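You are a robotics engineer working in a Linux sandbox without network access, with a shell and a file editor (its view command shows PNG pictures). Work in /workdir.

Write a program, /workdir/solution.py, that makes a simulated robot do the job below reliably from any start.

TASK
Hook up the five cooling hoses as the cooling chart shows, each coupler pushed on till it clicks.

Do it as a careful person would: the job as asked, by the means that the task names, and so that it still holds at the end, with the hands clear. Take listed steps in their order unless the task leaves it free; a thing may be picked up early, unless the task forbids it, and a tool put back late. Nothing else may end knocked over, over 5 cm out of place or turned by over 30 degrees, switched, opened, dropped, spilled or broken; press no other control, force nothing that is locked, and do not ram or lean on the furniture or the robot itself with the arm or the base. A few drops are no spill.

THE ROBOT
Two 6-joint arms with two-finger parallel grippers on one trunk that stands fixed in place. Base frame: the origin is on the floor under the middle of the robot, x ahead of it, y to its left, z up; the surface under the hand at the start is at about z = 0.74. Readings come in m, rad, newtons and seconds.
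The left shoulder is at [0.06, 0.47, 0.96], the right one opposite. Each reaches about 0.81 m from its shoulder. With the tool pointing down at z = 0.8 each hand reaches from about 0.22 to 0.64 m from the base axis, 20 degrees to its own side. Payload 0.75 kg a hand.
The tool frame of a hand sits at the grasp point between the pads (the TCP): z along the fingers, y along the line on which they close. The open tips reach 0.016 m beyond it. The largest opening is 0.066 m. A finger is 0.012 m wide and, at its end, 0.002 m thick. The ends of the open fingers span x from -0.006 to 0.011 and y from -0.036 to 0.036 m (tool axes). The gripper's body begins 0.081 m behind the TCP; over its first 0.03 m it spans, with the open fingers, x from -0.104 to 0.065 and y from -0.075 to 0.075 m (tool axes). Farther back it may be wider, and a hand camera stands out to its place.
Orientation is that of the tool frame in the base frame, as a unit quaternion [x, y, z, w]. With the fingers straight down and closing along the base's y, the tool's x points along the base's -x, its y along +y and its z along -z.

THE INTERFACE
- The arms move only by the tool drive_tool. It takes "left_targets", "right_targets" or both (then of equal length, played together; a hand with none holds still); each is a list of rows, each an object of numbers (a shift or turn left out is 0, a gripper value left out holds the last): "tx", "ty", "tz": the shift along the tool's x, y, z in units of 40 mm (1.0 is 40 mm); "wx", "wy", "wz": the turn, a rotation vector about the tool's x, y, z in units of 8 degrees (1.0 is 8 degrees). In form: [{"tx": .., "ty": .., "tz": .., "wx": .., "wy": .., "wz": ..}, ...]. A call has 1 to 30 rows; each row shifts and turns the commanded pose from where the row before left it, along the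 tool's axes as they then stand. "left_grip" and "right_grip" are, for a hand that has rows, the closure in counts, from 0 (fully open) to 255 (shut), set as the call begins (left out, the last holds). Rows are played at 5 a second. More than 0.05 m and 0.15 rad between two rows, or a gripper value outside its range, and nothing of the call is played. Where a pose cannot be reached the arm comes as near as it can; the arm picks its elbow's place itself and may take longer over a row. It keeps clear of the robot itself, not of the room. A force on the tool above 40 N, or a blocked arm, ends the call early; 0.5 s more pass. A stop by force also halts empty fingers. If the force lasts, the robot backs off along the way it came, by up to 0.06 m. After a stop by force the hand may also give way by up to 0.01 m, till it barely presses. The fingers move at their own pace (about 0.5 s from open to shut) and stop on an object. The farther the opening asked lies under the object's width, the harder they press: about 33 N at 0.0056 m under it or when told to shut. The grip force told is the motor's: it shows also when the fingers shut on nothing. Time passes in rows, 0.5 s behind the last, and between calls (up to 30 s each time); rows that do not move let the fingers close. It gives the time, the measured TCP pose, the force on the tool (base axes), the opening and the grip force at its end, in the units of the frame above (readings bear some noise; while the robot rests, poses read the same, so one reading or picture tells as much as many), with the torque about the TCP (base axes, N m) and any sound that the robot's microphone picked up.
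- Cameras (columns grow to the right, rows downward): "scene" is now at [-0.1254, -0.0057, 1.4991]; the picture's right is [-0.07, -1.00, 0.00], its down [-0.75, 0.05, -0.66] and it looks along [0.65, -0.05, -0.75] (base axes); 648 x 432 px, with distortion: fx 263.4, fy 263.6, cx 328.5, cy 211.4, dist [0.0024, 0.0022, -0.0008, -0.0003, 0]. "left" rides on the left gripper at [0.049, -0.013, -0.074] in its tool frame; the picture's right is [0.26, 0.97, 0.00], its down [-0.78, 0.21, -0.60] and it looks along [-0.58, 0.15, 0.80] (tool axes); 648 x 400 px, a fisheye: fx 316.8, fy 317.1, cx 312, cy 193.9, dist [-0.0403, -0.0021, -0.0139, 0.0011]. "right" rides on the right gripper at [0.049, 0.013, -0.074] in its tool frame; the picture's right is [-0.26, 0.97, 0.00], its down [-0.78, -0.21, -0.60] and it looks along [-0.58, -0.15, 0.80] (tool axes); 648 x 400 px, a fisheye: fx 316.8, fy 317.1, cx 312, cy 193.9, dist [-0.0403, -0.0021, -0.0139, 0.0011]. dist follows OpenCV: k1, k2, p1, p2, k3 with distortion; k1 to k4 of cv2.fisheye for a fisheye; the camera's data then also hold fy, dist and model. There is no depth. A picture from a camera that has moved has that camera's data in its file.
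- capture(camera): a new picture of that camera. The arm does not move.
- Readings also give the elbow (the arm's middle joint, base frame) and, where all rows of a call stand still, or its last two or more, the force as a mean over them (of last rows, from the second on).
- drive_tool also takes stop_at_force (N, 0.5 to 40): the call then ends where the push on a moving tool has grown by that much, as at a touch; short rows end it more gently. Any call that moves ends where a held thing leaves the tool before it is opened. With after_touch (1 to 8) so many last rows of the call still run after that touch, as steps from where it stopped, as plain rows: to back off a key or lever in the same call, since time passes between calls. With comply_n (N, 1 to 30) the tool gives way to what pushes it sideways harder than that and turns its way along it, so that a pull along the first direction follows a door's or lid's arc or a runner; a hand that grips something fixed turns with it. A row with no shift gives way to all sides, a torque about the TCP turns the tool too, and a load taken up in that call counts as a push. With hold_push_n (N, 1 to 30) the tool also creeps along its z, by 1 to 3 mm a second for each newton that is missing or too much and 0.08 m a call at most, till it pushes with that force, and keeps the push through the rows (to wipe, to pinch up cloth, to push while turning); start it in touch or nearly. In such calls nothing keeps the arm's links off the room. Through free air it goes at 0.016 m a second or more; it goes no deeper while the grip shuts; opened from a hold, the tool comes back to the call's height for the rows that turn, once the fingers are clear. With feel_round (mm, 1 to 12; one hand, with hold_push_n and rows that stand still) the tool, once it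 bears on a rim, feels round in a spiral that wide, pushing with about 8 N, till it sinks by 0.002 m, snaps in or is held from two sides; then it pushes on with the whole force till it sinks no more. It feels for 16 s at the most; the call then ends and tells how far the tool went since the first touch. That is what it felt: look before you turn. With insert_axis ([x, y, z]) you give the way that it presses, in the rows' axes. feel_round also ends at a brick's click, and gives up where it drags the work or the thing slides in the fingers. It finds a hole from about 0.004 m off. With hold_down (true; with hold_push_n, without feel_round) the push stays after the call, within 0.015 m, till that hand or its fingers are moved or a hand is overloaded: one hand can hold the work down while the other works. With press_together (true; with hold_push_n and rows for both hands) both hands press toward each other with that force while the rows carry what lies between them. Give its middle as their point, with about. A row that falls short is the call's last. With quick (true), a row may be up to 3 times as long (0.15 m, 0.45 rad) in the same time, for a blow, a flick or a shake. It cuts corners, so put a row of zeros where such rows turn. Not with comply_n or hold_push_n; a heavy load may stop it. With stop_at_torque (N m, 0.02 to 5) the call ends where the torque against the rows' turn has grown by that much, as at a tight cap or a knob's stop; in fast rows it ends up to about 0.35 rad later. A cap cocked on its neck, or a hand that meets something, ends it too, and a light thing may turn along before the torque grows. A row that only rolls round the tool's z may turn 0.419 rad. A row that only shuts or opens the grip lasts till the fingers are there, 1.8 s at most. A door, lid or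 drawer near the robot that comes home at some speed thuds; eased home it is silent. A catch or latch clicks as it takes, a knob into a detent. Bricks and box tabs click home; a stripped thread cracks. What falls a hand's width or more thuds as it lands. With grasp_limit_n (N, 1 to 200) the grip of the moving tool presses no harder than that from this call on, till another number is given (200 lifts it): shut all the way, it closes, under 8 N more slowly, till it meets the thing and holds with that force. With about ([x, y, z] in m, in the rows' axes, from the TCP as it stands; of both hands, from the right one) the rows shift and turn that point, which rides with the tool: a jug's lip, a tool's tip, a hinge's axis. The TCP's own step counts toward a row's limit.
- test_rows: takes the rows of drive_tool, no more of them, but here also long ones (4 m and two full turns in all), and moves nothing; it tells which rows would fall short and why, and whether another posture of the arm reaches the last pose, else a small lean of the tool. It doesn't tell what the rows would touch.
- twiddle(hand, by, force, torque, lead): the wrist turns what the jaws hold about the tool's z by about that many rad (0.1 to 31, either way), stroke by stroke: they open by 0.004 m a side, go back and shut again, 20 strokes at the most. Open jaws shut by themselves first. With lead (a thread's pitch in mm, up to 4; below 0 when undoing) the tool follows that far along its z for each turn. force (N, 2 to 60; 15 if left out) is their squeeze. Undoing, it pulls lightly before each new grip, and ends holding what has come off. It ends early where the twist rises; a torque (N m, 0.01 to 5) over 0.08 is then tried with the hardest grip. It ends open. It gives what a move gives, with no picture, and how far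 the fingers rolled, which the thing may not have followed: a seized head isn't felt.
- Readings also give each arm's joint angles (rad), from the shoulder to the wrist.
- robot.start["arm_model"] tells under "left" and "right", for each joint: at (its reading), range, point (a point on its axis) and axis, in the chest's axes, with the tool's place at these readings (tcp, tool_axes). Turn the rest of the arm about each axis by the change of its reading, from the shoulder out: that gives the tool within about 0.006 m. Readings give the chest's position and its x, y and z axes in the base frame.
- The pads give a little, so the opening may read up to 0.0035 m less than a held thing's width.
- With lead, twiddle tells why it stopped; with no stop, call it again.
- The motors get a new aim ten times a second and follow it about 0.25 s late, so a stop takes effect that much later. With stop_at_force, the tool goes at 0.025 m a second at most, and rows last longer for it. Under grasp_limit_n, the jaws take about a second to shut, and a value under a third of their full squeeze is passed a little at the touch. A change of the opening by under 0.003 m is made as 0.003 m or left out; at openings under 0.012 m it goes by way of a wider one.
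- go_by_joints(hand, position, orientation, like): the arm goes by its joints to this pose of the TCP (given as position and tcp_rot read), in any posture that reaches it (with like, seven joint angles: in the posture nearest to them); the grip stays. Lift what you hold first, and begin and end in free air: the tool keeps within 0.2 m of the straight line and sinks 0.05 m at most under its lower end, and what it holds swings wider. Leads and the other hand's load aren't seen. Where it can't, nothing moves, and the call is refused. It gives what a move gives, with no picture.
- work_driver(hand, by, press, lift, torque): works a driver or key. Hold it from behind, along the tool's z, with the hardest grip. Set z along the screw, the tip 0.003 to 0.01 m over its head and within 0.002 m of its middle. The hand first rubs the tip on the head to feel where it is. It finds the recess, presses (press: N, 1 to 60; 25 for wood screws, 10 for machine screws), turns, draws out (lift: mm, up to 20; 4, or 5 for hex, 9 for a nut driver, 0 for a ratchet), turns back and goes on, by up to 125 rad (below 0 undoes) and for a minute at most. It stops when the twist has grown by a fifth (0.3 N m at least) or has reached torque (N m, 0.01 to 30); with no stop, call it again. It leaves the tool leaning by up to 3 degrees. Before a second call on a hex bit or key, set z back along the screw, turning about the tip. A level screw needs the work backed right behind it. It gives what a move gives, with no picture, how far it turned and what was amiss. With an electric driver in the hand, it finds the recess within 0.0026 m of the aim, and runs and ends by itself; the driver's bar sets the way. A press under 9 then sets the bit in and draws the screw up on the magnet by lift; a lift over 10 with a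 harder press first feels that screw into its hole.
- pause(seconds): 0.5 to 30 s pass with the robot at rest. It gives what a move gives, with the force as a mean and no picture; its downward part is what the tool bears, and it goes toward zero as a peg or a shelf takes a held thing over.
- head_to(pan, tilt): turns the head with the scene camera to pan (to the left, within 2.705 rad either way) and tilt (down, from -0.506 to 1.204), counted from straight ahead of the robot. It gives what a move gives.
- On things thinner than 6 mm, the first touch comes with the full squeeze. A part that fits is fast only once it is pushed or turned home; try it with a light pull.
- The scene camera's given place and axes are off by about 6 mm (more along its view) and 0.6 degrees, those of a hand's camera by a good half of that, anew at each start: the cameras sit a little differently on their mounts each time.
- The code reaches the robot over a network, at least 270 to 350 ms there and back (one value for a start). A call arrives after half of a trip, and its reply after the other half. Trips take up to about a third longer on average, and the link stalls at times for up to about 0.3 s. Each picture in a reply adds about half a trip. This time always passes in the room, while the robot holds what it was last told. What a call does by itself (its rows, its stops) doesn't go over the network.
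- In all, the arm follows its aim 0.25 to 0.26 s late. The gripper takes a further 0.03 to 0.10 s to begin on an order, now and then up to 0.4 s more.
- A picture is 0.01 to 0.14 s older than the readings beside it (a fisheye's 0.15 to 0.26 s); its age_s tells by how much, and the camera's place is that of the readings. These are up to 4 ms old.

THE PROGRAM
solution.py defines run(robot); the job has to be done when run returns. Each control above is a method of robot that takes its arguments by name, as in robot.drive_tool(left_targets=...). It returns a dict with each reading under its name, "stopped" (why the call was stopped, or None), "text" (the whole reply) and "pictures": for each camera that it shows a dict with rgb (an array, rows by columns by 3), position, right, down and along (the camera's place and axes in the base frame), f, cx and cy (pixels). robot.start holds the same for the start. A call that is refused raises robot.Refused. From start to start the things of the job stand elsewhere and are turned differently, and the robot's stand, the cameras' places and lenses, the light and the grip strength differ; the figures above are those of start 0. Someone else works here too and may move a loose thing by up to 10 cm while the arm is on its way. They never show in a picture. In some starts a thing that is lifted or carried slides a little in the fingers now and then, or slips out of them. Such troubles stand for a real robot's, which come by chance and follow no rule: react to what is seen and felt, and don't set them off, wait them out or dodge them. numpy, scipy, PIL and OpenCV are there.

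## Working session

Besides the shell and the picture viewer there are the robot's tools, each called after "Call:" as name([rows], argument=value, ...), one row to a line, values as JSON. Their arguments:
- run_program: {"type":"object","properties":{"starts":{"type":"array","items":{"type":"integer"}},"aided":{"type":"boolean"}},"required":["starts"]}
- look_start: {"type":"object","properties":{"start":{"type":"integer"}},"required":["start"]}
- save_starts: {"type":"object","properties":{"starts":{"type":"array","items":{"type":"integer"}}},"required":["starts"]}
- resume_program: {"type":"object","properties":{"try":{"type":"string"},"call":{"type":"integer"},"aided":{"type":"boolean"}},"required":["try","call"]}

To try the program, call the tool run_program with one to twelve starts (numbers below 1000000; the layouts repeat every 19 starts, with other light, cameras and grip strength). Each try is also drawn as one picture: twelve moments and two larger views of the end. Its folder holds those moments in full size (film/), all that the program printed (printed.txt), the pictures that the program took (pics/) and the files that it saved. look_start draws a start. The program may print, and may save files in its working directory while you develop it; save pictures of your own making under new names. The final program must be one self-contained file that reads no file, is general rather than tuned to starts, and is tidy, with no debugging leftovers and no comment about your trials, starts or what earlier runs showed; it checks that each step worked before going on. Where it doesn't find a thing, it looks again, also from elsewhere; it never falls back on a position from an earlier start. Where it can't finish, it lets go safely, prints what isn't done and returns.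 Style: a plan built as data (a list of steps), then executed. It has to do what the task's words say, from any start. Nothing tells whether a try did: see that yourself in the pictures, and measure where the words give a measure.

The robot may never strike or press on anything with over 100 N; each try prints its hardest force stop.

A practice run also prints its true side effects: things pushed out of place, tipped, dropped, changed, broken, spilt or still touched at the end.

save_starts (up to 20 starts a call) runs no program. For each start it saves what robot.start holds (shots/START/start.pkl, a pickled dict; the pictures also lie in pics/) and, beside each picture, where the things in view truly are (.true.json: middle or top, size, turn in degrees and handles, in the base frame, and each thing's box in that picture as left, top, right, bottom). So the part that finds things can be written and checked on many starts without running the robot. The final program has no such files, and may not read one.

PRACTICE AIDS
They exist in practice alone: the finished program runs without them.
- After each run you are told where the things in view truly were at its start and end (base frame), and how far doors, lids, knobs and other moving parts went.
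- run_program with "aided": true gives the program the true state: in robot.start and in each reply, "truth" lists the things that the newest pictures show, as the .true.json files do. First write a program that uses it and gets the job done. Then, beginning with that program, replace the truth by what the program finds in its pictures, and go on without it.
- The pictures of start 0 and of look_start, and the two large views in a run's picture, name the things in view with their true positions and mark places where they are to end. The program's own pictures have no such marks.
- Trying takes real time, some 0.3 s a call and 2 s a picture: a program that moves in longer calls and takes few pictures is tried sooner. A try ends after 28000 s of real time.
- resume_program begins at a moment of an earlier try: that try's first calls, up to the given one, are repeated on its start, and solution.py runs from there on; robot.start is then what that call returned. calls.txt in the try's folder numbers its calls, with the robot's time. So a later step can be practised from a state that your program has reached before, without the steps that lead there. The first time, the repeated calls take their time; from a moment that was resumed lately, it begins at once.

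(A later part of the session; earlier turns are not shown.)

```bash
cd /workdir && python3 - <<'EOF'
import re,glob,numpy as np
R=[]
for f in glob.glob('runs/02[0-3]_start*/dbg.txt'):
    prev=None;stop=False
    for l in open(f):
        if 'STOPPED' in l: stop=True
        m=re.search(r'\[(\d+) (\d+)s.*press (-?\d+) \[(\S+), (\S+), (\S+)\] \[.*?\] \[(\S+), (\S+), (\S+)\]',l)
        if m:
            F=int(m.group(3));w=np.array([float(m.group(i)) for i in (7,8,9)])
            if prev is not None and np.linalg.norm(prev)>30 and not stop: R.append((round(w[0]+F,1),F,round(float(np.linalg.norm(prev)),1),f.split('/')[1],m.group(1)))
            prev=w;stop=False
        elif 'move' in l: prev=None
R.sort();print(len(R));print(*R[-22:],sep='\n')
EOF
```

```text
411
(np.float64(0.8), 7, 35.5, '023_start7', '200')
(np.float64(0.9), 19, 32.8, '023_start2', '432')
(np.float64(0.9), 20, 35.6, '023_start13', '783')
(np.float64(1.0), 17, 36.8, '023_start0', '407')
(np.float64(1.1), 9, 30.3, '023_start10', '449')
(np.float64(1.3), 19, 34.9, '023_start2', '645')
(np.float64(1.4), 15, 36.2, '023_start13', '441')
(np.float64(2.3), 20, 39.6, '023_start5', '334')
(np.float64(2.5), 15, 34.1, '023_start7', '235')
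(np.float64(2.5), 19, 36.8, '023_start2', '675')
(np.float64(2.8), 7, 30.3, '023_start2', '898')
(np.float64(3.9), 6, 31.1, '023_start13', '696')
(np.float64(3.9), 19, 32.6, '023_start2', '434')
(np.float64(4.6), 19, 33.6, '023_start2', '641')
(np.float64(5.6), 10, 37.3, '023_start13', '762')
(np.float64(6.6), 17, 31.2, '023_start2', '331')
(np.float64(6.7), 8, 30.9, '023_start2', '513')
(np.float64(7.5), 23, 30.7, '023_start13', '597')
(np.float64(11.3), 15, 39.3, '023_start5', '467')
(np.float64(18.4), 17, 39.9, '023_start13', '545')
(np.float64(21.1), 18, 40.2, '023_start13', '584')
(np.float64(21.4), 20, 40.1, '023_start2', '560')
```

```bash
cd /workdir && ls && wc -l src/*.py && cat build.sh && cat src/g_hand.py
```

```text
ba1.py
ba2.py
build.sh
coupfit.py
data.py
dev.py
ed.py
geo.py
jam.py
kin.py
kp.py
land.py
lay19.pkl
lay19.py
lay19b.py
looks.pkl
looks.py
mont.py
montage.py
pics
plans.py
presses.py
replay.py
rig.pkl
rigfit.py
runs
shapefit.py
shots
solution.py
src
src_v1
src_v2
src_v3
start0
stats.py
summ.py
t.py
t1.py
t2.py
t3.py
t4.py
t_plan.py
t_scene.py
t_survey.py
v
x1.py
x10.py
x11.py
x12.py
x13.py
x14.py
x15.py
x2.py
x3.py
x4.py
x5.py
x6.py
x7.py
x8.py
x9.py
xlib.py
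zoom.py
  127 src/a_core.py
   81 src/b_arm.py
  166 src/c_fit.py
  155 src/d_models.py
  125 src/e_plan.py
  189 src/f_scene.py
  221 src/g_hand.py
  297 src/h_moves.py
  296 src/i_job.py
   96 src/z_debug.py
 1753 total
#!/bin/bash
cd /workdir
if [ "$1" = final ]; then cat src/[a-y]_*.py > solution.py; else cat src/[a-z]_*.py > solution.py; fi
python3 -c "import solution" && wc -l solution.py


# --------------------------------------------------------------------- hands

OPEN, AJAR, NARROW, SLIT, SHUT = 0, 120, 148, 170, 255      # openings of about 66, 35, 28, 22 and 0 mm
PADS = np.array([0.0045, 0, 0.011])     # where the pads take hold, in the tool frame
GRIP_AT = -0.0195                       # on the ferrule, so that the fingers can push on the hexagon's back
WAIST_TORQUE = 8.8                      # N m; the arm counts as blocked a little over this
# How far the readings' error (m, rad) changes from one posture to another, and on a short way.
FAR_DRIFT, NEAR_DRIFT = np.array([0.003, 0.0025, 0.002, 0.014, 0.016, 0.014]), np.repeat([0.0015, 0.007], 3)


class Trouble(Exception):
    """A step did not work."""


class Grasp:
    """A coupler in the fingers. Its pose is given in the tool's frame with the tool's pitch taken out."""

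    def __init__(self, coupler, pitch):
        self.pitch = pitch
        place = leaning(pitch) @ PADS - frame(0, coupler.rise)[:, 0] * GRIP_AT
        self.coupler = Coupler(coupler.colour, place, 0.0, rise=coupler.rise)

    def tool(self, place, axes):
        """The tool pose that gives the coupler this place and these axes."""
        level = axes @ frame(self.coupler.yaw, self.coupler.rise).T
        return place - level @ self.coupler.place, level @ leaning(self.pitch)

    def load(self, place, axes):
        """The coupler's place and axes at a tool pose."""
        level = axes @ leaning(self.pitch).T
        return place + level @ self.coupler.place, level @ self.coupler.axes


class Hand:
    """An arm with its gripper and camera.

    Poses are (place, axes) as the tool truly stands among the things; shift and twist lead from the
    readings to these. The soft joints are commanded past their goals by their sag and friction.
    """

    def __init__(self, robot, side):
        self.robot, self.side, self.arm = robot, side, Arm(robot.start, side)
        self.shift, self.twist = np.zeros(3), np.eye(3)
        self.covariance = np.diag(np.repeat([0.013, 0.05], 3) ** 2)     # of shift and twist
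        self.way = np.zeros(6)          # the way that each joint went last
        self.trim = np.zeros(3)         # added to goals, against what the model of the joints leaves out
        self.closure, self.sounds, self.parked, self.grasp = 0, "", False, None
        self.read(robot.start)
        self.aim, self.goal = self.reading, self.q
        self.mount = Camera(robot.start["pictures"][side]).within(*self.reading)

    def read(self, reply):
        self.q = np.array(reply[self.side + "_joint angles"])[JOINTS] * self.arm.mirror
        self.reading, self.gap = self.arm.pose(self.q), reply[self.side + "_finger_gap"]
        self.wrench = np.r_[reply[self.side + "_wrist_force"], reply[self.side + "_wrist_torque"]]
        self.sounds += str(reply.get("heard") or "")

    @property
    def pose(self):
        return self.reading[0] + self.shift, self.twist @ self.reading[1]

    @property
    def load(self):
        return self.grasp.load(*self.pose)

    def as_read(self, pose):
        return pose[0] - self.shift, self.twist.T @ pose[1]

    def angles(self, pose):
        return self.arm.angles(*self.as_read((pose[0] + self.trim, pose[1])))

    def strain(self, poses):
        return self.arm.strain([self.as_read(pose) for pose in poses])

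    def drive(self, commands):
        """Plays commanded joint angles as rows. Tells whether they ran to their end."""
        poses = [self.aim]
        for q in commands:
            poses += between(poses[-1], self.arm.pose(q), 0.045, 0.14)
        rows = [dict(zip(("tx", "ty", "tz", "wx", "wy", "wz"),
                         map(float, [*a[1].T @ (b[0] - a[0]) / 0.04, *turn_of(a[1].T @ b[1]) / np.radians(8)])))
                for a, b in zip(poses, poses[1:])]
        self.aim, self.parked = poses[-1], False
        for first in range(0, len(rows), 30):
            reply = self.robot.drive_tool(**{f"{self.side}_targets": rows[first:first + 30],
                                             f"{self.side}_grip": self.closure})
            self.read(reply)
            if reply["stopped"]:
                self.aim, self.goal = self.arm.pose(self.q - self.arm.play(self.q)[0]), self.q
                return False
        return self.on_aim()

    def on_aim(self):
        """Whether the motors' torques bear out the commanded pose. An overload between two calls resets it unasked."""
        felt = self.arm.pose(self.q - self.arm.play(self.q)[0] - self.arm.jacobian(self.q).T @ self.wrench / STIFFNESS)
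        if np.linalg.norm(felt[0] - self.aim[0]) < 0.015 + 0.35 * np.linalg.norm(self.aim[0] - self.reading[0]):
            return True
        self.aim, self.goal = felt, self.q
        return False

    def command(self, q):
        """The command that takes the joints on to these angles."""
        moved = np.abs(q - self.goal) > 0.001
        self.way, self.goal = np.where(moved, np.sign(q - self.goal), self.way), np.where(moved, q, self.goal)
        sag, friction = self.arm.play(q)
        return q - sag + self.way * friction

    def route(self, poses, step):
        """Joint angles that lead through the poses: the tool goes straight while its joints turn evenly."""
        goals, here, q = [], self.arm.pose(self.goal)[0], self.goal
        for pose in poses:
            there, goal = pose[0] + self.trim - self.shift, self.angles(pose)
            count = int(max(np.linalg.norm(there - here) / step, np.abs(goal - q).max() / (5 * step))) + 1
            goals += [self.arm.angles(here + (there - here) * t, self.arm.pose(q + (goal - q) * t)[1])
                      for t in np.arange(1, count + 1) / count]
            here, q = there, goal
        return goals

    def move(self, *poses, step=0.025, learn=0.0):
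        """Goes through the poses; the trim takes up the share learn of the miss at the last one."""
        ran = self.drive([self.command(q) for q in self.route(poses, step)])
        miss = poses[-1][0] - self.pose[0]
        if self.grasp and not (ran and self.holds()):
            raise Trouble("the coupler slipped or caught on something")
        if not ran or np.linalg.norm(miss) > 0.035:
            raise Trouble(f"the {self.side} hand was held up")
        self.trim = np.clip(self.trim + learn * miss, -0.015, 0.015)

    def press(self, pose, force):
        """Holds the tool at a pose and bears on the held coupler with a force.

        What the waist can't give of it comes from a push along the arm, whose side part the nipple takes.
        """
        q, (place, _) = self.angles(pose), self.load
        jacobian = self.arm.jacobian(q)
        lever = self.twist.T @ (place + 0.015 * self.load[1][:, 0] - self.pose[0])

        def torques(f):
            return jacobian.T @ np.r_[self.twist.T @ f, np.cross(lever, self.twist.T @ f)]

        waist = torques(force)[0]
        beyond = waist - np.clip(waist, -WAIST_TORQUE, WAIST_TORQUE)
        sag, friction = self.arm.play(q)
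        self.way, self.goal = np.sign(np.linalg.solve(jacobian, np.r_[force, 0, 0, 0])), q
        command = q - sag + self.way * friction + torques(force - Y * beyond / torques(Y)[0]) / STIFFNESS
        return self.drive(np.linspace(self.arm.angles(*self.aim), command, 4)[1:])

    def grip(self, closure):
        self.closure = closure
        self.drive([self.arm.angles(*self.aim)] * 2)

    def holds(self):
        """Whether the shut fingers stand on a ferrule."""
        return 0.0095 < self.gap < 0.0145

    def jump(self, place, axes):
        """Goes through free air to a pose as read."""
        q = self.arm.angles(place, axes)
        try:
            self.read(self.robot.go_by_joints(hand=self.side, position=place.tolist(),
                                              orientation=Rotation.from_matrix(axes).as_quat().tolist(),
                                              like=np.insert(q * self.arm.mirror, 2, 0.0).tolist()))
            self.aim = place, axes
        except self.robot.Refused:
            self.drive(np.linspace(self.q, q, 15)[1:])
        self.goal, self.trim, self.parked = self.q, np.zeros(3), False

    def park(self):
        """Rises and goes where it is out of the way of the other hand and of the scene camera."""
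        if self.parked:
            return
        place, axes = self.reading
        if place[2] < TABLE + 0.14:
            raised = self.arm.angles(np.r_[place[:2], TABLE + 0.18], axes)
            self.drive(np.linspace(self.q, np.r_[raised[:3], self.q[3:]], 6)[1:])
        self.jump(np.array([0.3, 0.5 * SIDES[self.side], TABLE + 0.31]), leaning(0))
        self.parked = True

    def look(self):
        view = View(self.robot.capture(camera=self.side)["pictures"][self.side])
        view.hide(self.mount, finger_parts(self.gap) + palm_parts(self.gap))
        view.camera = view.camera.at(self.mount.place, self.mount.axes).carried(*self.pose)
        return view

    def find_mount(self):
        """Finds where the camera truly sits, looking at the fingers against the table."""
        for side, height in ((0.42, 0.16), (0.47, 0.12), (0.3, 0.2)):
            self.jump(np.array([0.45, side * SIDES[self.side], TABLE + height]), leaning(0.17))
            self.grip(AJAR)
            view = View(self.robot.capture(camera=self.side)["pictures"][self.side])
            mount, share = mount_of(view, self.mount, self.gap)
            if share > 0.6:
                self.mount = mount
                return
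        raise Trouble(f"the {self.side} camera doesn't show its fingers")

    def sight(self, view, rig, drift):
        """Corrects the pose by a view of the rig. Tells whether the rig was recognised."""
        self.covariance = self.covariance + np.diag(drift ** 2)
        found = fit_hand(view, rig, self.pose[0], self.covariance)
        if found.share() < 0.45:
            return False
        self.shift, self.twist = self.shift + found.x[:3], turn(found.x[3:]) @ self.twist
        self.covariance = np.linalg.inv(found.information)
        return True

    def see_held(self, view):
        """Finds how the coupler sits in the fingers and hides it in the view. Tells whether it was found."""
        eye, held = view.camera, self.grasp.coupler
        view.camera = eye.within(*self.pose).carried(np.zeros(3), leaning(self.grasp.pitch))
        found = fit_coupler(view, held, (0.003, 0.0006, 0.003, 0.02, 0.12), starts=((0, 0), (0, -0.15), (0, 0.15)))
        if found.score > 0.45:
            self.grasp.coupler = found
        if hose_colour(view, self.grasp.coupler) != held.colour:
            raise Trouble("the hose in the hand has another colour")
        view.camera = eye
        place, axes = self.load
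        view.hide(eye, [(place + corners @ axes.T, None) for corners, _ in coupler_parts(None)])
        return found.score > 0.45
```

```bash
cd /workdir && cat src/i_job.py && cat src/z_debug.py
```

```text
# ----------------------------------------------------------------------- job

HEAD_POSES = ((0, 0.9), (0.25, 0.8), (-0.25, 0.8), (0, 1.05))
MOST_MOVES = 60
AIMS = ((0, -1), (0, -1), (0, -3), (0, 1), (2, -1), (-2, -1))   # mm to the side of a nipple and over it


def rocking(force, size):
    """Pushes, as forces along a nipple, to its side and up, that rock a coupler which binds."""
    return [(force, aside * size, up * size) for aside, up in ((0, -1), (0, 1), (1, 0), (-1, 0))]


ENTERING = [(force, 0, 0) for force in (6, 9, 12, 15)] + rocking(10, 4) + rocking(14, 7)
SEATING = [(force, 0, 0) for force in (12, 15, 18, 20, 22)] + rocking(20, 4) + rocking(23, 7) + [(25, 0, 0)]


class Job:
    def __init__(self, robot):
        self.robot = robot
        self.hands = [Hand(robot, side) for side in SIDES]
        self.rig = self.chart = self.head = self.eye = None
        self.failures = []      # (hand, the port or the coupler's place, pitch)
        self.shifts = []        # for each time that a hose was laid down, how many ports were taken

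    # -------------------------------------------------------------- looking

    def stand_clear(self):
        for hand in self.hands:
            hand.park()

    def scene(self, head):
        self.stand_clear()
        if head != self.head:
            self.head = head
            self.robot.head_to(pan=head[0], tilt=head[1])
        view = View(self.robot.capture(camera="scene")["pictures"]["scene"])
        if self.eye:
            view.camera = view.camera.at(self.eye.place, self.eye.axes).carried(view.camera.place, view.camera.axes)
        return view

    def views(self):
        """Views of the table: from the head, turned several ways, then from above through the hands."""
        yield from map(self.scene, HEAD_POSES)
        for across, hand in itertools.product((0.12, 0.38), self.hands):
            self.stand_clear()
            hand.jump(np.array([self.rig.place[0] - 0.23, across * SIDES[hand.side], TABLE + 0.24]), leaning(-0.25))
            yield hand.look()

    def read_chart(self):
        for view in map(self.scene, HEAD_POSES):
            self.rig = find_rig(view)
            self.chart = self.rig and read_chart(view, self.rig)
            if self.chart:
                self.eye = align_scene(view, self.rig)
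                return
        raise Trouble("the mould and its chart weren't found")

    def calibrate(self, hand):
        """Finds how far the hand truly is from where it is read."""
        hand.find_mount()
        hand.grip(OPEN)
        for across, back, up in ((0.14, 0.09, 0.05), (0.18, 0.12, 0.07), (0.1, 0.1, 0.04)):
            pose = self.rig.point([-back, across * SIDES[hand.side], PORT_HEIGHT + up]), self.rig.axes @ leaning(0.5)
            hand.move((pose[0] + 0.04 * Z, pose[1]), pose)
            if hand.sight(hand.look(), self.rig, FAR_DRIFT):
                return hand.park()
        raise Trouble(f"the {hand.side} camera doesn't show the mould")

    def inspect(self):
        """Checks by sight that each hose of the chart runs from the one of its ports to the other."""
        unseen = {(a, b) for _, a, b in self.chart}
        for view in map(self.scene, HEAD_POSES):
            unseen -= {tuple(hose.ports) for hose in Planner(self, view).hoses if hose.doubt < 0.5}
            if not unseen:
                return
        raise Trouble("no hose shows between " + ", ".join(f"{a} and {b}" for a, b in sorted(unseen)))

    # ------------------------------------------------------------- handling

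    def pick(self, hand, coupler, pitch):
        """Homes in on a lying coupler with two looks, takes it by its ferrule and raises it."""
        self.failures.append((hand, coupler.place, pitch))
        far = grasp_poses(coupler, pitch)[0]
        hand.closure = AJAR
        hand.move((far[0] + 0.07 * Z, far[1]), far, step=0.035)
        view = hand.look()
        self.rig.hide_in(view)
        seen = TableMap(view, coupler.place - 0.08, coupler.place + 0.08).couplers([coupler.colour] * 3)
        fits = [fit_coupler(view, c, (0.01, 0.006, 0.006, 0.15, 0.1), (16, 12, 8, 5, 3, 3), ((0, 0), (-0.007, 0)))
                for c in seen + [coupler] if np.linalg.norm(c.place - coupler.place) < 0.03]
        fits = [c for c in fits if c.score > 0.5 and np.linalg.norm(c.place - coupler.place) < 0.03]
        if not fits:
            raise Trouble("the coupler isn't where it lay")
        coupler = max(fits, key=lambda c: c.score - 10 * np.linalg.norm(c.place - coupler.place))
        hand.closure = NARROW
        hand.move(grasp_poses(coupler, pitch)[1], step=0.015, learn=0.5)
        coupler = fit_coupler(hand.look(), coupler, (0.003, 0.003, 0.003, 0.05, 0.08), (16, 12, 8, 5, 3, 3))
        if coupler.score < 0.45:
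            raise Trouble("the coupler has moved")
        slanted = pitch + np.clip(coupler.rise, -0.15, 0.15)
        if hand.strain(grasp_poses(coupler, slanted)[1:]) < 2:
            pitch = slanted
        _, near, (place, axes) = grasp_poses(coupler, pitch)
        back = -frame(coupler.yaw)[:, 0]
        hand.closure = SLIT
        hand.move((place + 0.3 * (near[0] - place), axes), step=0.01, learn=0.7)
        for behind in (0, 0.003):
            hand.move((place + behind * back, axes), step=0.005)
            hand.grip(SHUT)
            if hand.gap < 0.016 or behind:
                break
            hand.grip(NARROW)
        if not hand.holds():
            raise Trouble("the fingers didn't close on the ferrule")
        hand.grasp = Grasp(coupler, pitch)
        out = place + back * (0.006 + 0.025 * ramp(self.rig.local(coupler.point(MOUTH))[0], -0.045, -0.02))
        hand.move((out + 0.006 * Z, axes), (np.r_[out[:2], CARRY + 0.015], axes), step=0.012)
        self.failures.pop()

    def lift(self, hand, hose):
        """Raises the held end till the hose hangs clear of the others."""
        middle = np.mean([c.place for c in hose.loose] + [hose.path.mean(0)], axis=0)
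        inward = unit((hand.arm.shoulder - middle) * [1, 1, 0])
        options = [hanging(hand, hand.grasp, middle + inward * d) for d in np.arange(0, 0.2, 0.025)]
        _, place, axes = min(enumerate(options), key=lambda option: option[1][0] + 0.3 * option[0])[1]
        hand.move(hand.grasp.tool(place + 0.07 * Z, axes), step=0.018)

    def let_down(self, hand, landing, end):
        """Sets the hanging end down on its spot and lays the hose out till the held end is at end."""
        _, place, axes = hanging(hand, hand.grasp, landing.place)
        hand.move(hand.grasp.tool(place + 0.07 * Z, axes), step=0.014)
        self.robot.pause(seconds=1)
        turning = turn_of(self.rig.axes @ axes.T)
        hand.move(*[hand.grasp.tool(place + (end - place) * [t, t ** 1.5, t] - X * 0.12 * t * (1 - t), turn(turning * t) @ axes)
                    for t in np.linspace(0, 1, 5)], step=0.015)

    def put_down(self, hand, spot):
        hand.move(hand.grasp.tool(np.r_[spot.place[:2], CARRY], spot.axes), step=0.015, learn=0.7)
        hand.move(hand.grasp.tool(spot.place + 0.006 * Z, spot.axes), step=0.012)
        self.shifts.append(len(self.rig.taken))
        self.let_go(hand)

    def let_go(self, hand):
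        """Opens a little to back out among other things, then fully, so that nothing stays between the fingers."""
        hand.grasp = None
        hand.grip(NARROW)
        place, axes = hand.pose
        away = place + 0.02 * Z - 0.015 * axes[:, 2]
        hand.move((away, axes), step=0.015)
        hand.grip(OPEN)
        hand.move((away + 0.04 * Z - 0.02 * axes[:, 2], axes), step=0.015)

    def plug(self, hand, port):
        """Lines the held coupler up with a nipple by sight and pushes it on; a miss is tried again a little aside."""
        rig, grasp = self.rig, hand.grasp
        far, near, _ = port_places(rig, port)
        self.failures.append((hand, port, grasp.pitch))

        def axes():
            strain, roll = port_roll(hand, grasp, rig, port)
            if strain == np.inf:
                raise Trouble("the coupler sits too askew in the fingers")
            return rig.axes @ frame(0, 0, roll)

        hand.move(grasp.tool(far, axes()), step=0.015, learn=0.5)
        view = hand.look()
        hand.see_held(view)
        hand.sight(view, rig, FAR_DRIFT)
        for aside, up in AIMS:
            hand.move(grasp.tool(near, axes()), step=0.012, learn=0.5)
            view = hand.look()
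            if hand.see_held(view) and hand.sight(view, rig, NEAR_DRIFT):
                if self.push_on(hand, rig.port(port) + rig.axes @ [0, aside, up] / 1000, axes()):
                    rig.taken[port] = grasp.coupler.colour
                    self.failures.pop()
                    return self.let_go(hand)
        raise Trouble(f"the coupler doesn't go onto port {port}")

    def push_on(self, hand, root, axes):
        """Pushes the held coupler along a nipple till it clicks and tries it with a light pull. Tells if it holds."""
        def at(along):
            return hand.grasp.tool(root + axes[:, 0] * along, axes)

        def depth():
            return (hand.load[0] - root) @ axes[:, 0]

        def astray():
            return np.linalg.norm(np.cross(hand.load[0] - root, axes[:, 0])) > 0.008

        def push(force, aside=0, up=0):
            ahead = min(depth() + 0.002 * np.sign(force), SEATED + 0.012)
            return hand.press(at(ahead), self.rig.axes @ [force, aside, up])

        def work(pushes, done):
            """Pushes till done() holds; after an overload it goes on more gently, after a second one it stops."""
            most = np.inf
            for force, aside, up in pushes:
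                free = push(min(force, most), aside, up)
                if done() or astray() or (not free and most < np.inf):
                    break
                most = most if free else force - 3
            return done()

        def clicked():
            return "snap" in hand.sounds

        for before in (0.015, 0.011, 0.007, 0.003):
            hand.move(at(TOUCH - before), step=0.004, learn=0.6)
        hand.move(at(TOUCH + 0.001), step=0.003)
        hand.sounds = ""
        for force in (0.1, 2, 4):
            push(force)
        first = depth()
        entered = work(ENTERING, lambda: clicked() or depth() > first + 0.0025) and not astray()
        if entered and not clicked():
            work(SEATING, clicked)
        push(6)
        for pull in (2, 5) if clicked() else (2, 5, 8, 12):
            push(-pull)
            if depth() < TOUCH + 0.001:
                break
        if clicked() and depth() > TOUCH + 0.005:
            push(0)
            return True
        hand.move(at(TOUCH - 0.015), step=0.005)
        return False

    def lower(self, hand):
        """Brings whatever the hand still holds down to the table, clear of the rig."""
        hand.grip(SHUT)
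        if hand.gap > 0.004:
            place, axes = hand.load
            place[0] = min(place[0], self.rig.place[0] - 0.09)
            poses = [hand.grasp.tool(np.r_[place[:2], z], frame(heading(axes[:, 0])))
                     for z in (min(place[2], CARRY + 0.1), LYING + 0.012)]
            hand.grasp = None
            hand.move(*poses, step=0.012)

    # ---------------------------------------------------------------- plan

    def execute(self, steps):
        """Does a list of (step, arguments). Tells whether all went well; trouble is printed and ends the list."""
        try:
            for step, *arguments in steps:
                getattr(self, step)(*arguments)
        except (Trouble, ValueError, self.robot.Refused) as trouble:
            print(f"{step}: {trouble}")
            return False
        return True

    def release(self, hand):
        """Lets go safely after trouble."""
        if hand.grasp:
            self.execute([("lower", hand)])
        self.execute([("let_go", hand)])

    def todo(self):
        return [(a, b) for _, a, b in self.chart if a not in self.rig.taken or b not in self.rig.taken]

    def choose(self):
        """The next move by the first view that shows one. Failing that, another hose is begun."""
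        planners = []
        for view in self.views():
            planners.append(Planner(self, view))
            move = planners[-1].next_move()
            if move.hand:
                return move
        return planners[0].begin()

    def hook_up(self):
        """Looks and moves, over and over, till every port has its coupler."""
        for _ in range(MOST_MOVES):
            move = self.choose()
            self.stand_clear()
            if not move.hand:
                raise Trouble("no way was found to go on")
            if not self.execute([(step, move.hand, *arguments) for step, *arguments in move.steps]):
                self.release(move.hand)
            if not self.todo():
                return
        raise Trouble("too many moves went wrong")


def run(robot):
    job = Job(robot)
    plan = [("read_chart",), *[("calibrate", hand) for hand in job.hands], ("hook_up",), ("inspect",)]
    done = job.execute(plan)
    job.execute([("stand_clear",)])
    if done:
        print("All five hoses are hooked up as the chart shows.")
    elif not job.chart:
        print("Not done: no hose is hooked up.")
    else:
        print("Not done:", ", ".join(f"{a}-{b}" for a, b in job.todo()) or "the check by sight")


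# ---- development only
import pickle, os, traceback, time
np.set_printoptions(suppress=True, linewidth=200, precision=4)
_D = dict(n=0, t=0.0, log=[], pics=0, truth=None, calls=0)
def _say(*a):
    with open("dbg.txt", "a") as f: print(f"[{_D['calls']} {_D['t']:.0f}s p{_D['pics']}]", *a, file=f)
def _mm(v): return (np.asarray(v) * 1000).round(1).tolist()
def _dg(v): return np.degrees(v).round(1).tolist()
def _c(c): return c if not isinstance(c, Coupler) else f"{'?brk'[c.colour]}{_mm(c.place)} yaw{_dg(c.yaw)} rise{_dg(c.rise)} roll{_dg(c.roll)} s{c.score:.2f}"
class _Robot:
    def __init__(s, r): s.r = r; s.start = r.start; s.Refused = r.Refused
    def __getattr__(s, name):
        def call(**kw):
            r = getattr(s.r, name)(**kw); _D["calls"] += 1
            _D["t"] = r.get("time_s", _D["t"]); _D["last"] = r
            if name == "capture": _D["pics"] += 1
            if r.get("truth"): _D["truth"] = r["truth"]
            if r.get("stopped"): _say("STOPPED", r["stopped"])
            if r.get("heard"): _say("HEARD", r["heard"])
            return r
        return call
def _wrap(owner, name, after=None, before=None):
    f = owner[name] if isinstance(owner, dict) else getattr(owner, name)
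    def g(*a, **k):
        if before: before(*a, **k)
        try: r = f(*a, **k)
        except Trouble as e:
            _say("TROUBLE in", name, e); raise
        if after: after(r, *a, **k)
        return r
    owner.__setitem__(name, g) if isinstance(owner, dict) else setattr(owner, name, g)
def _overlay(view, camera, ol, name):
    im = cv2.resize(np.asarray(view.camera.picture["rgb"])[..., ::-1].copy(), None, fx=2, fy=2, interpolation=cv2.INTER_CUBIC)
    px, n = normals(camera, ol[0], ol[1]); off, st, cl = view.edges(px, n, ol[2], 2.5)
    for p, o, s, c in zip(px, off, st, cl):
        if np.abs(p).max() < 2000: cv2.circle(im, tuple(np.round(((p + .5) * 2 - .5) * 8).astype(int).tolist()), 10, (255, 255, 0) if not c else (0, 255, 0) if s > .5 and abs(o) < 1.2 else (255, 0, 255), -1, cv2.LINE_AA, 3)
    cv2.imwrite(f"d{_D['pics']:03d}_{name}.jpg", im)
def _keep(name, view, **k):
    pic = dict(view.camera.picture); pic["rgb"] = cv2.imencode(".png", np.asarray(pic["rgb"]))[1]
    with open("keep.pkl", "ab") as f: pickle.dump(dict(name=name, n=_D["pics"], pic=pic, eye=(view.camera.place, view.camera.axes), clear=np.packbits(view.clear > 0), truth=_D["last"].get("truth"), **k), f)
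def _fc(r, view, guess, *a, **k):
    eye = view.camera; cam = eye.at(r.axes.T @ (eye.place - r.place), r.axes.T @ eye.axes)
    _overlay(view, cam, outline(sorted(coupler_parts(r.colour), key=lambda p: abs(p[0][:, 0].mean() - cam.place[0])), cam.place, -cam.place, .012), "c")
    _keep("coupler", view, guess=vars(guess), found=vars(r)); _say("  fit", _c(r))
def _fh(r, view, rig, place, *a):
    eye = view.camera; T = turn(r.x[3:]); cam = rig.seen_by(eye.at(place + r.x[:3] + T @ (eye.place - place), T @ eye.axes))
    _overlay(view, cam, rig.outline(cam.place), "r"); _keep("rig", view, rig=(rig.place, rig.yaw, dict(rig.taken)), place=place, x=r.x)
    _say("  rig", _mm(r.x[:3]), _dg(r.x[3:]), round(r.share(), 2))
def _drawplan(P, hoses, sc=1.2):
    m = np.clip(P.maps[..., [1, 0, 2]] + P.maps[..., [0]] * [0, 0, 1] + P.maps[..., [3]] * .6 + ~P.clear[..., None] * .15, 0, 1)
    im = cv2.resize((m[::-1, ::-1] * 255).astype(np.uint8), None, fx=sc, fy=sc); H, W = P.clear.shape
    f = lambda p: np.round((np.array([W, H]) - .5 - ((np.asarray(p)[..., :2] - P.low) / CELL)[..., ::-1]) * sc - .5).astype(np.int32)
    for h in hoses:
        if h.path is not None: cv2.polylines(im, [f(h.path)], False, (0, 255, 0), 1)
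        for e in h.ends:
            if isinstance(e, Coupler): cv2.arrowedLine(im, tuple(f(e.point(TAIL)).tolist()), tuple(f(e.point(.03)).tolist()), (255, 0, 255), 1)
    return im
def _e(e): return e if not isinstance(e, Coupler) else (*(e.place[:2] * 1000).round().astype(int).tolist(), int(np.degrees(e.yaw)))
def _hs(hoses): return " ".join(f"{'?brk'[h.colour]}{[_e(e) for e in h.ends]}{'' if h.doubt < .01 else round(float(h.doubt), 2)}".replace(" ", "") for h in hoses)
def _planner(r, p, *a):
    table, hoses = p.table, p.hoses
    cv2.imwrite(f"d{_D['pics']:03d}_plan.jpg", _drawplan(table, hoses))
    _say("survey", _hs(hoses))
def _ms(m): return f"{m.cost:.1f} {m.hand and m.hand.side} " + " ".join(f"{s[0]}:{','.join(str(round(np.degrees(a)) if isinstance(a, float) else _e(a)) for a in s[1:] if isinstance(a, (Coupler, str, float)))}".replace(" ", "") for s in m.steps)
def _hide(rig, view):
    if not view.camera.fisheye: _keep("scene", view, rig=(rig.place, rig.yaw, dict(rig.taken)), hands=[(h.shift, h.twist) for h in _D["job"].hands])
def _miss(h, pose): return _mm(h.pose[0] - pose[0]), _dg(turn_of(h.pose[1] @ pose[1].T))
_G = globals()
_wrap(_G, "fit_coupler", _fc); _wrap(_G, "fit_hand", _fh)
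_wrap(_G, "mount_of", lambda r, v, n, g: _say("mount", _mm(r[0].place - n.place), round(r[1], 2)))
_wrap(Rig, "hide_in", before=_hide)
_wrap(Planner, "__init__", _planner)
_wrap(Planner, "next_move", lambda r, p: _say("MOVE", len(p.shifts), _ms(r)))
_wrap(Job, "read_chart", lambda r, j: (_D.update(job=j), _say("rig", j.rig.place, _dg(j.rig.yaw), j.chart)))
_wrap(Job, "pick", lambda r, j, h, *a: _say("picked gap", h.gap))
for _n in ("lift", "let_down", "put_down", "release"): _wrap(Job, _n, before=lambda *a, _n=_n: _say("  " + _n))
_wrap(Job, "plug", before=lambda j, h, p: _say("PLUG", p, h.side, np.round(port_roll(h, h.grasp, j.rig, p), 2), "lever", round(abs(j.rig.port(p)[1] - h.arm.shoulder[1]), 3)))
_wrap(Job, "push_on", lambda r, *a: _say("pushed", r), lambda j, h, root, *a: _D.update(root=root, rig=j.rig))
_wrap(Hand, "move", lambda r, h, *p, **k: _say("    move", *_miss(h, p[-1]), h.gap, _mm(h.trim)))
_wrap(Hand, "grip", lambda r, h, c: _say("    grip", c, h.gap))
_wrap(Hand, "press", lambda r, h, p, f: _say("    press", round(f[0]), _mm((h.load[0] - _D["root"]) @ _D["rig"].axes), _miss(h, p)[1], _D["last"][h.side + "_wrist_force"], h.gap, f[1:].round()))
def _aim(h):
    felt = h.arm.pose(h.q - h.arm.play(h.q)[0] - h.arm.jacobian(h.q).T @ h.wrench / STIFFNESS)
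    d, o = np.linalg.norm(felt[0] - h.aim[0]), np.linalg.norm(h.aim[0] - h.reading[0])
    with open("aim.txt", "a") as f: print(_D["calls"], round(d * 1000, 1), round(o * 1000, 1), round(np.linalg.norm(h.wrench[:3]), 1), file=f)
    if d > 0.015 + 0.35 * o: _say("OFFAIM", round(d * 1000), round(o * 1000))
_wrap(Hand, "on_aim", before=_aim)
_run = run
def run(robot):
    t = time.process_time()
    try: _run(_Robot(robot))
    except Exception:
        _say(traceback.format_exc()); print(traceback.format_exc()[-600:])
    _say("end, cpu", round(time.process_time() - t))
```

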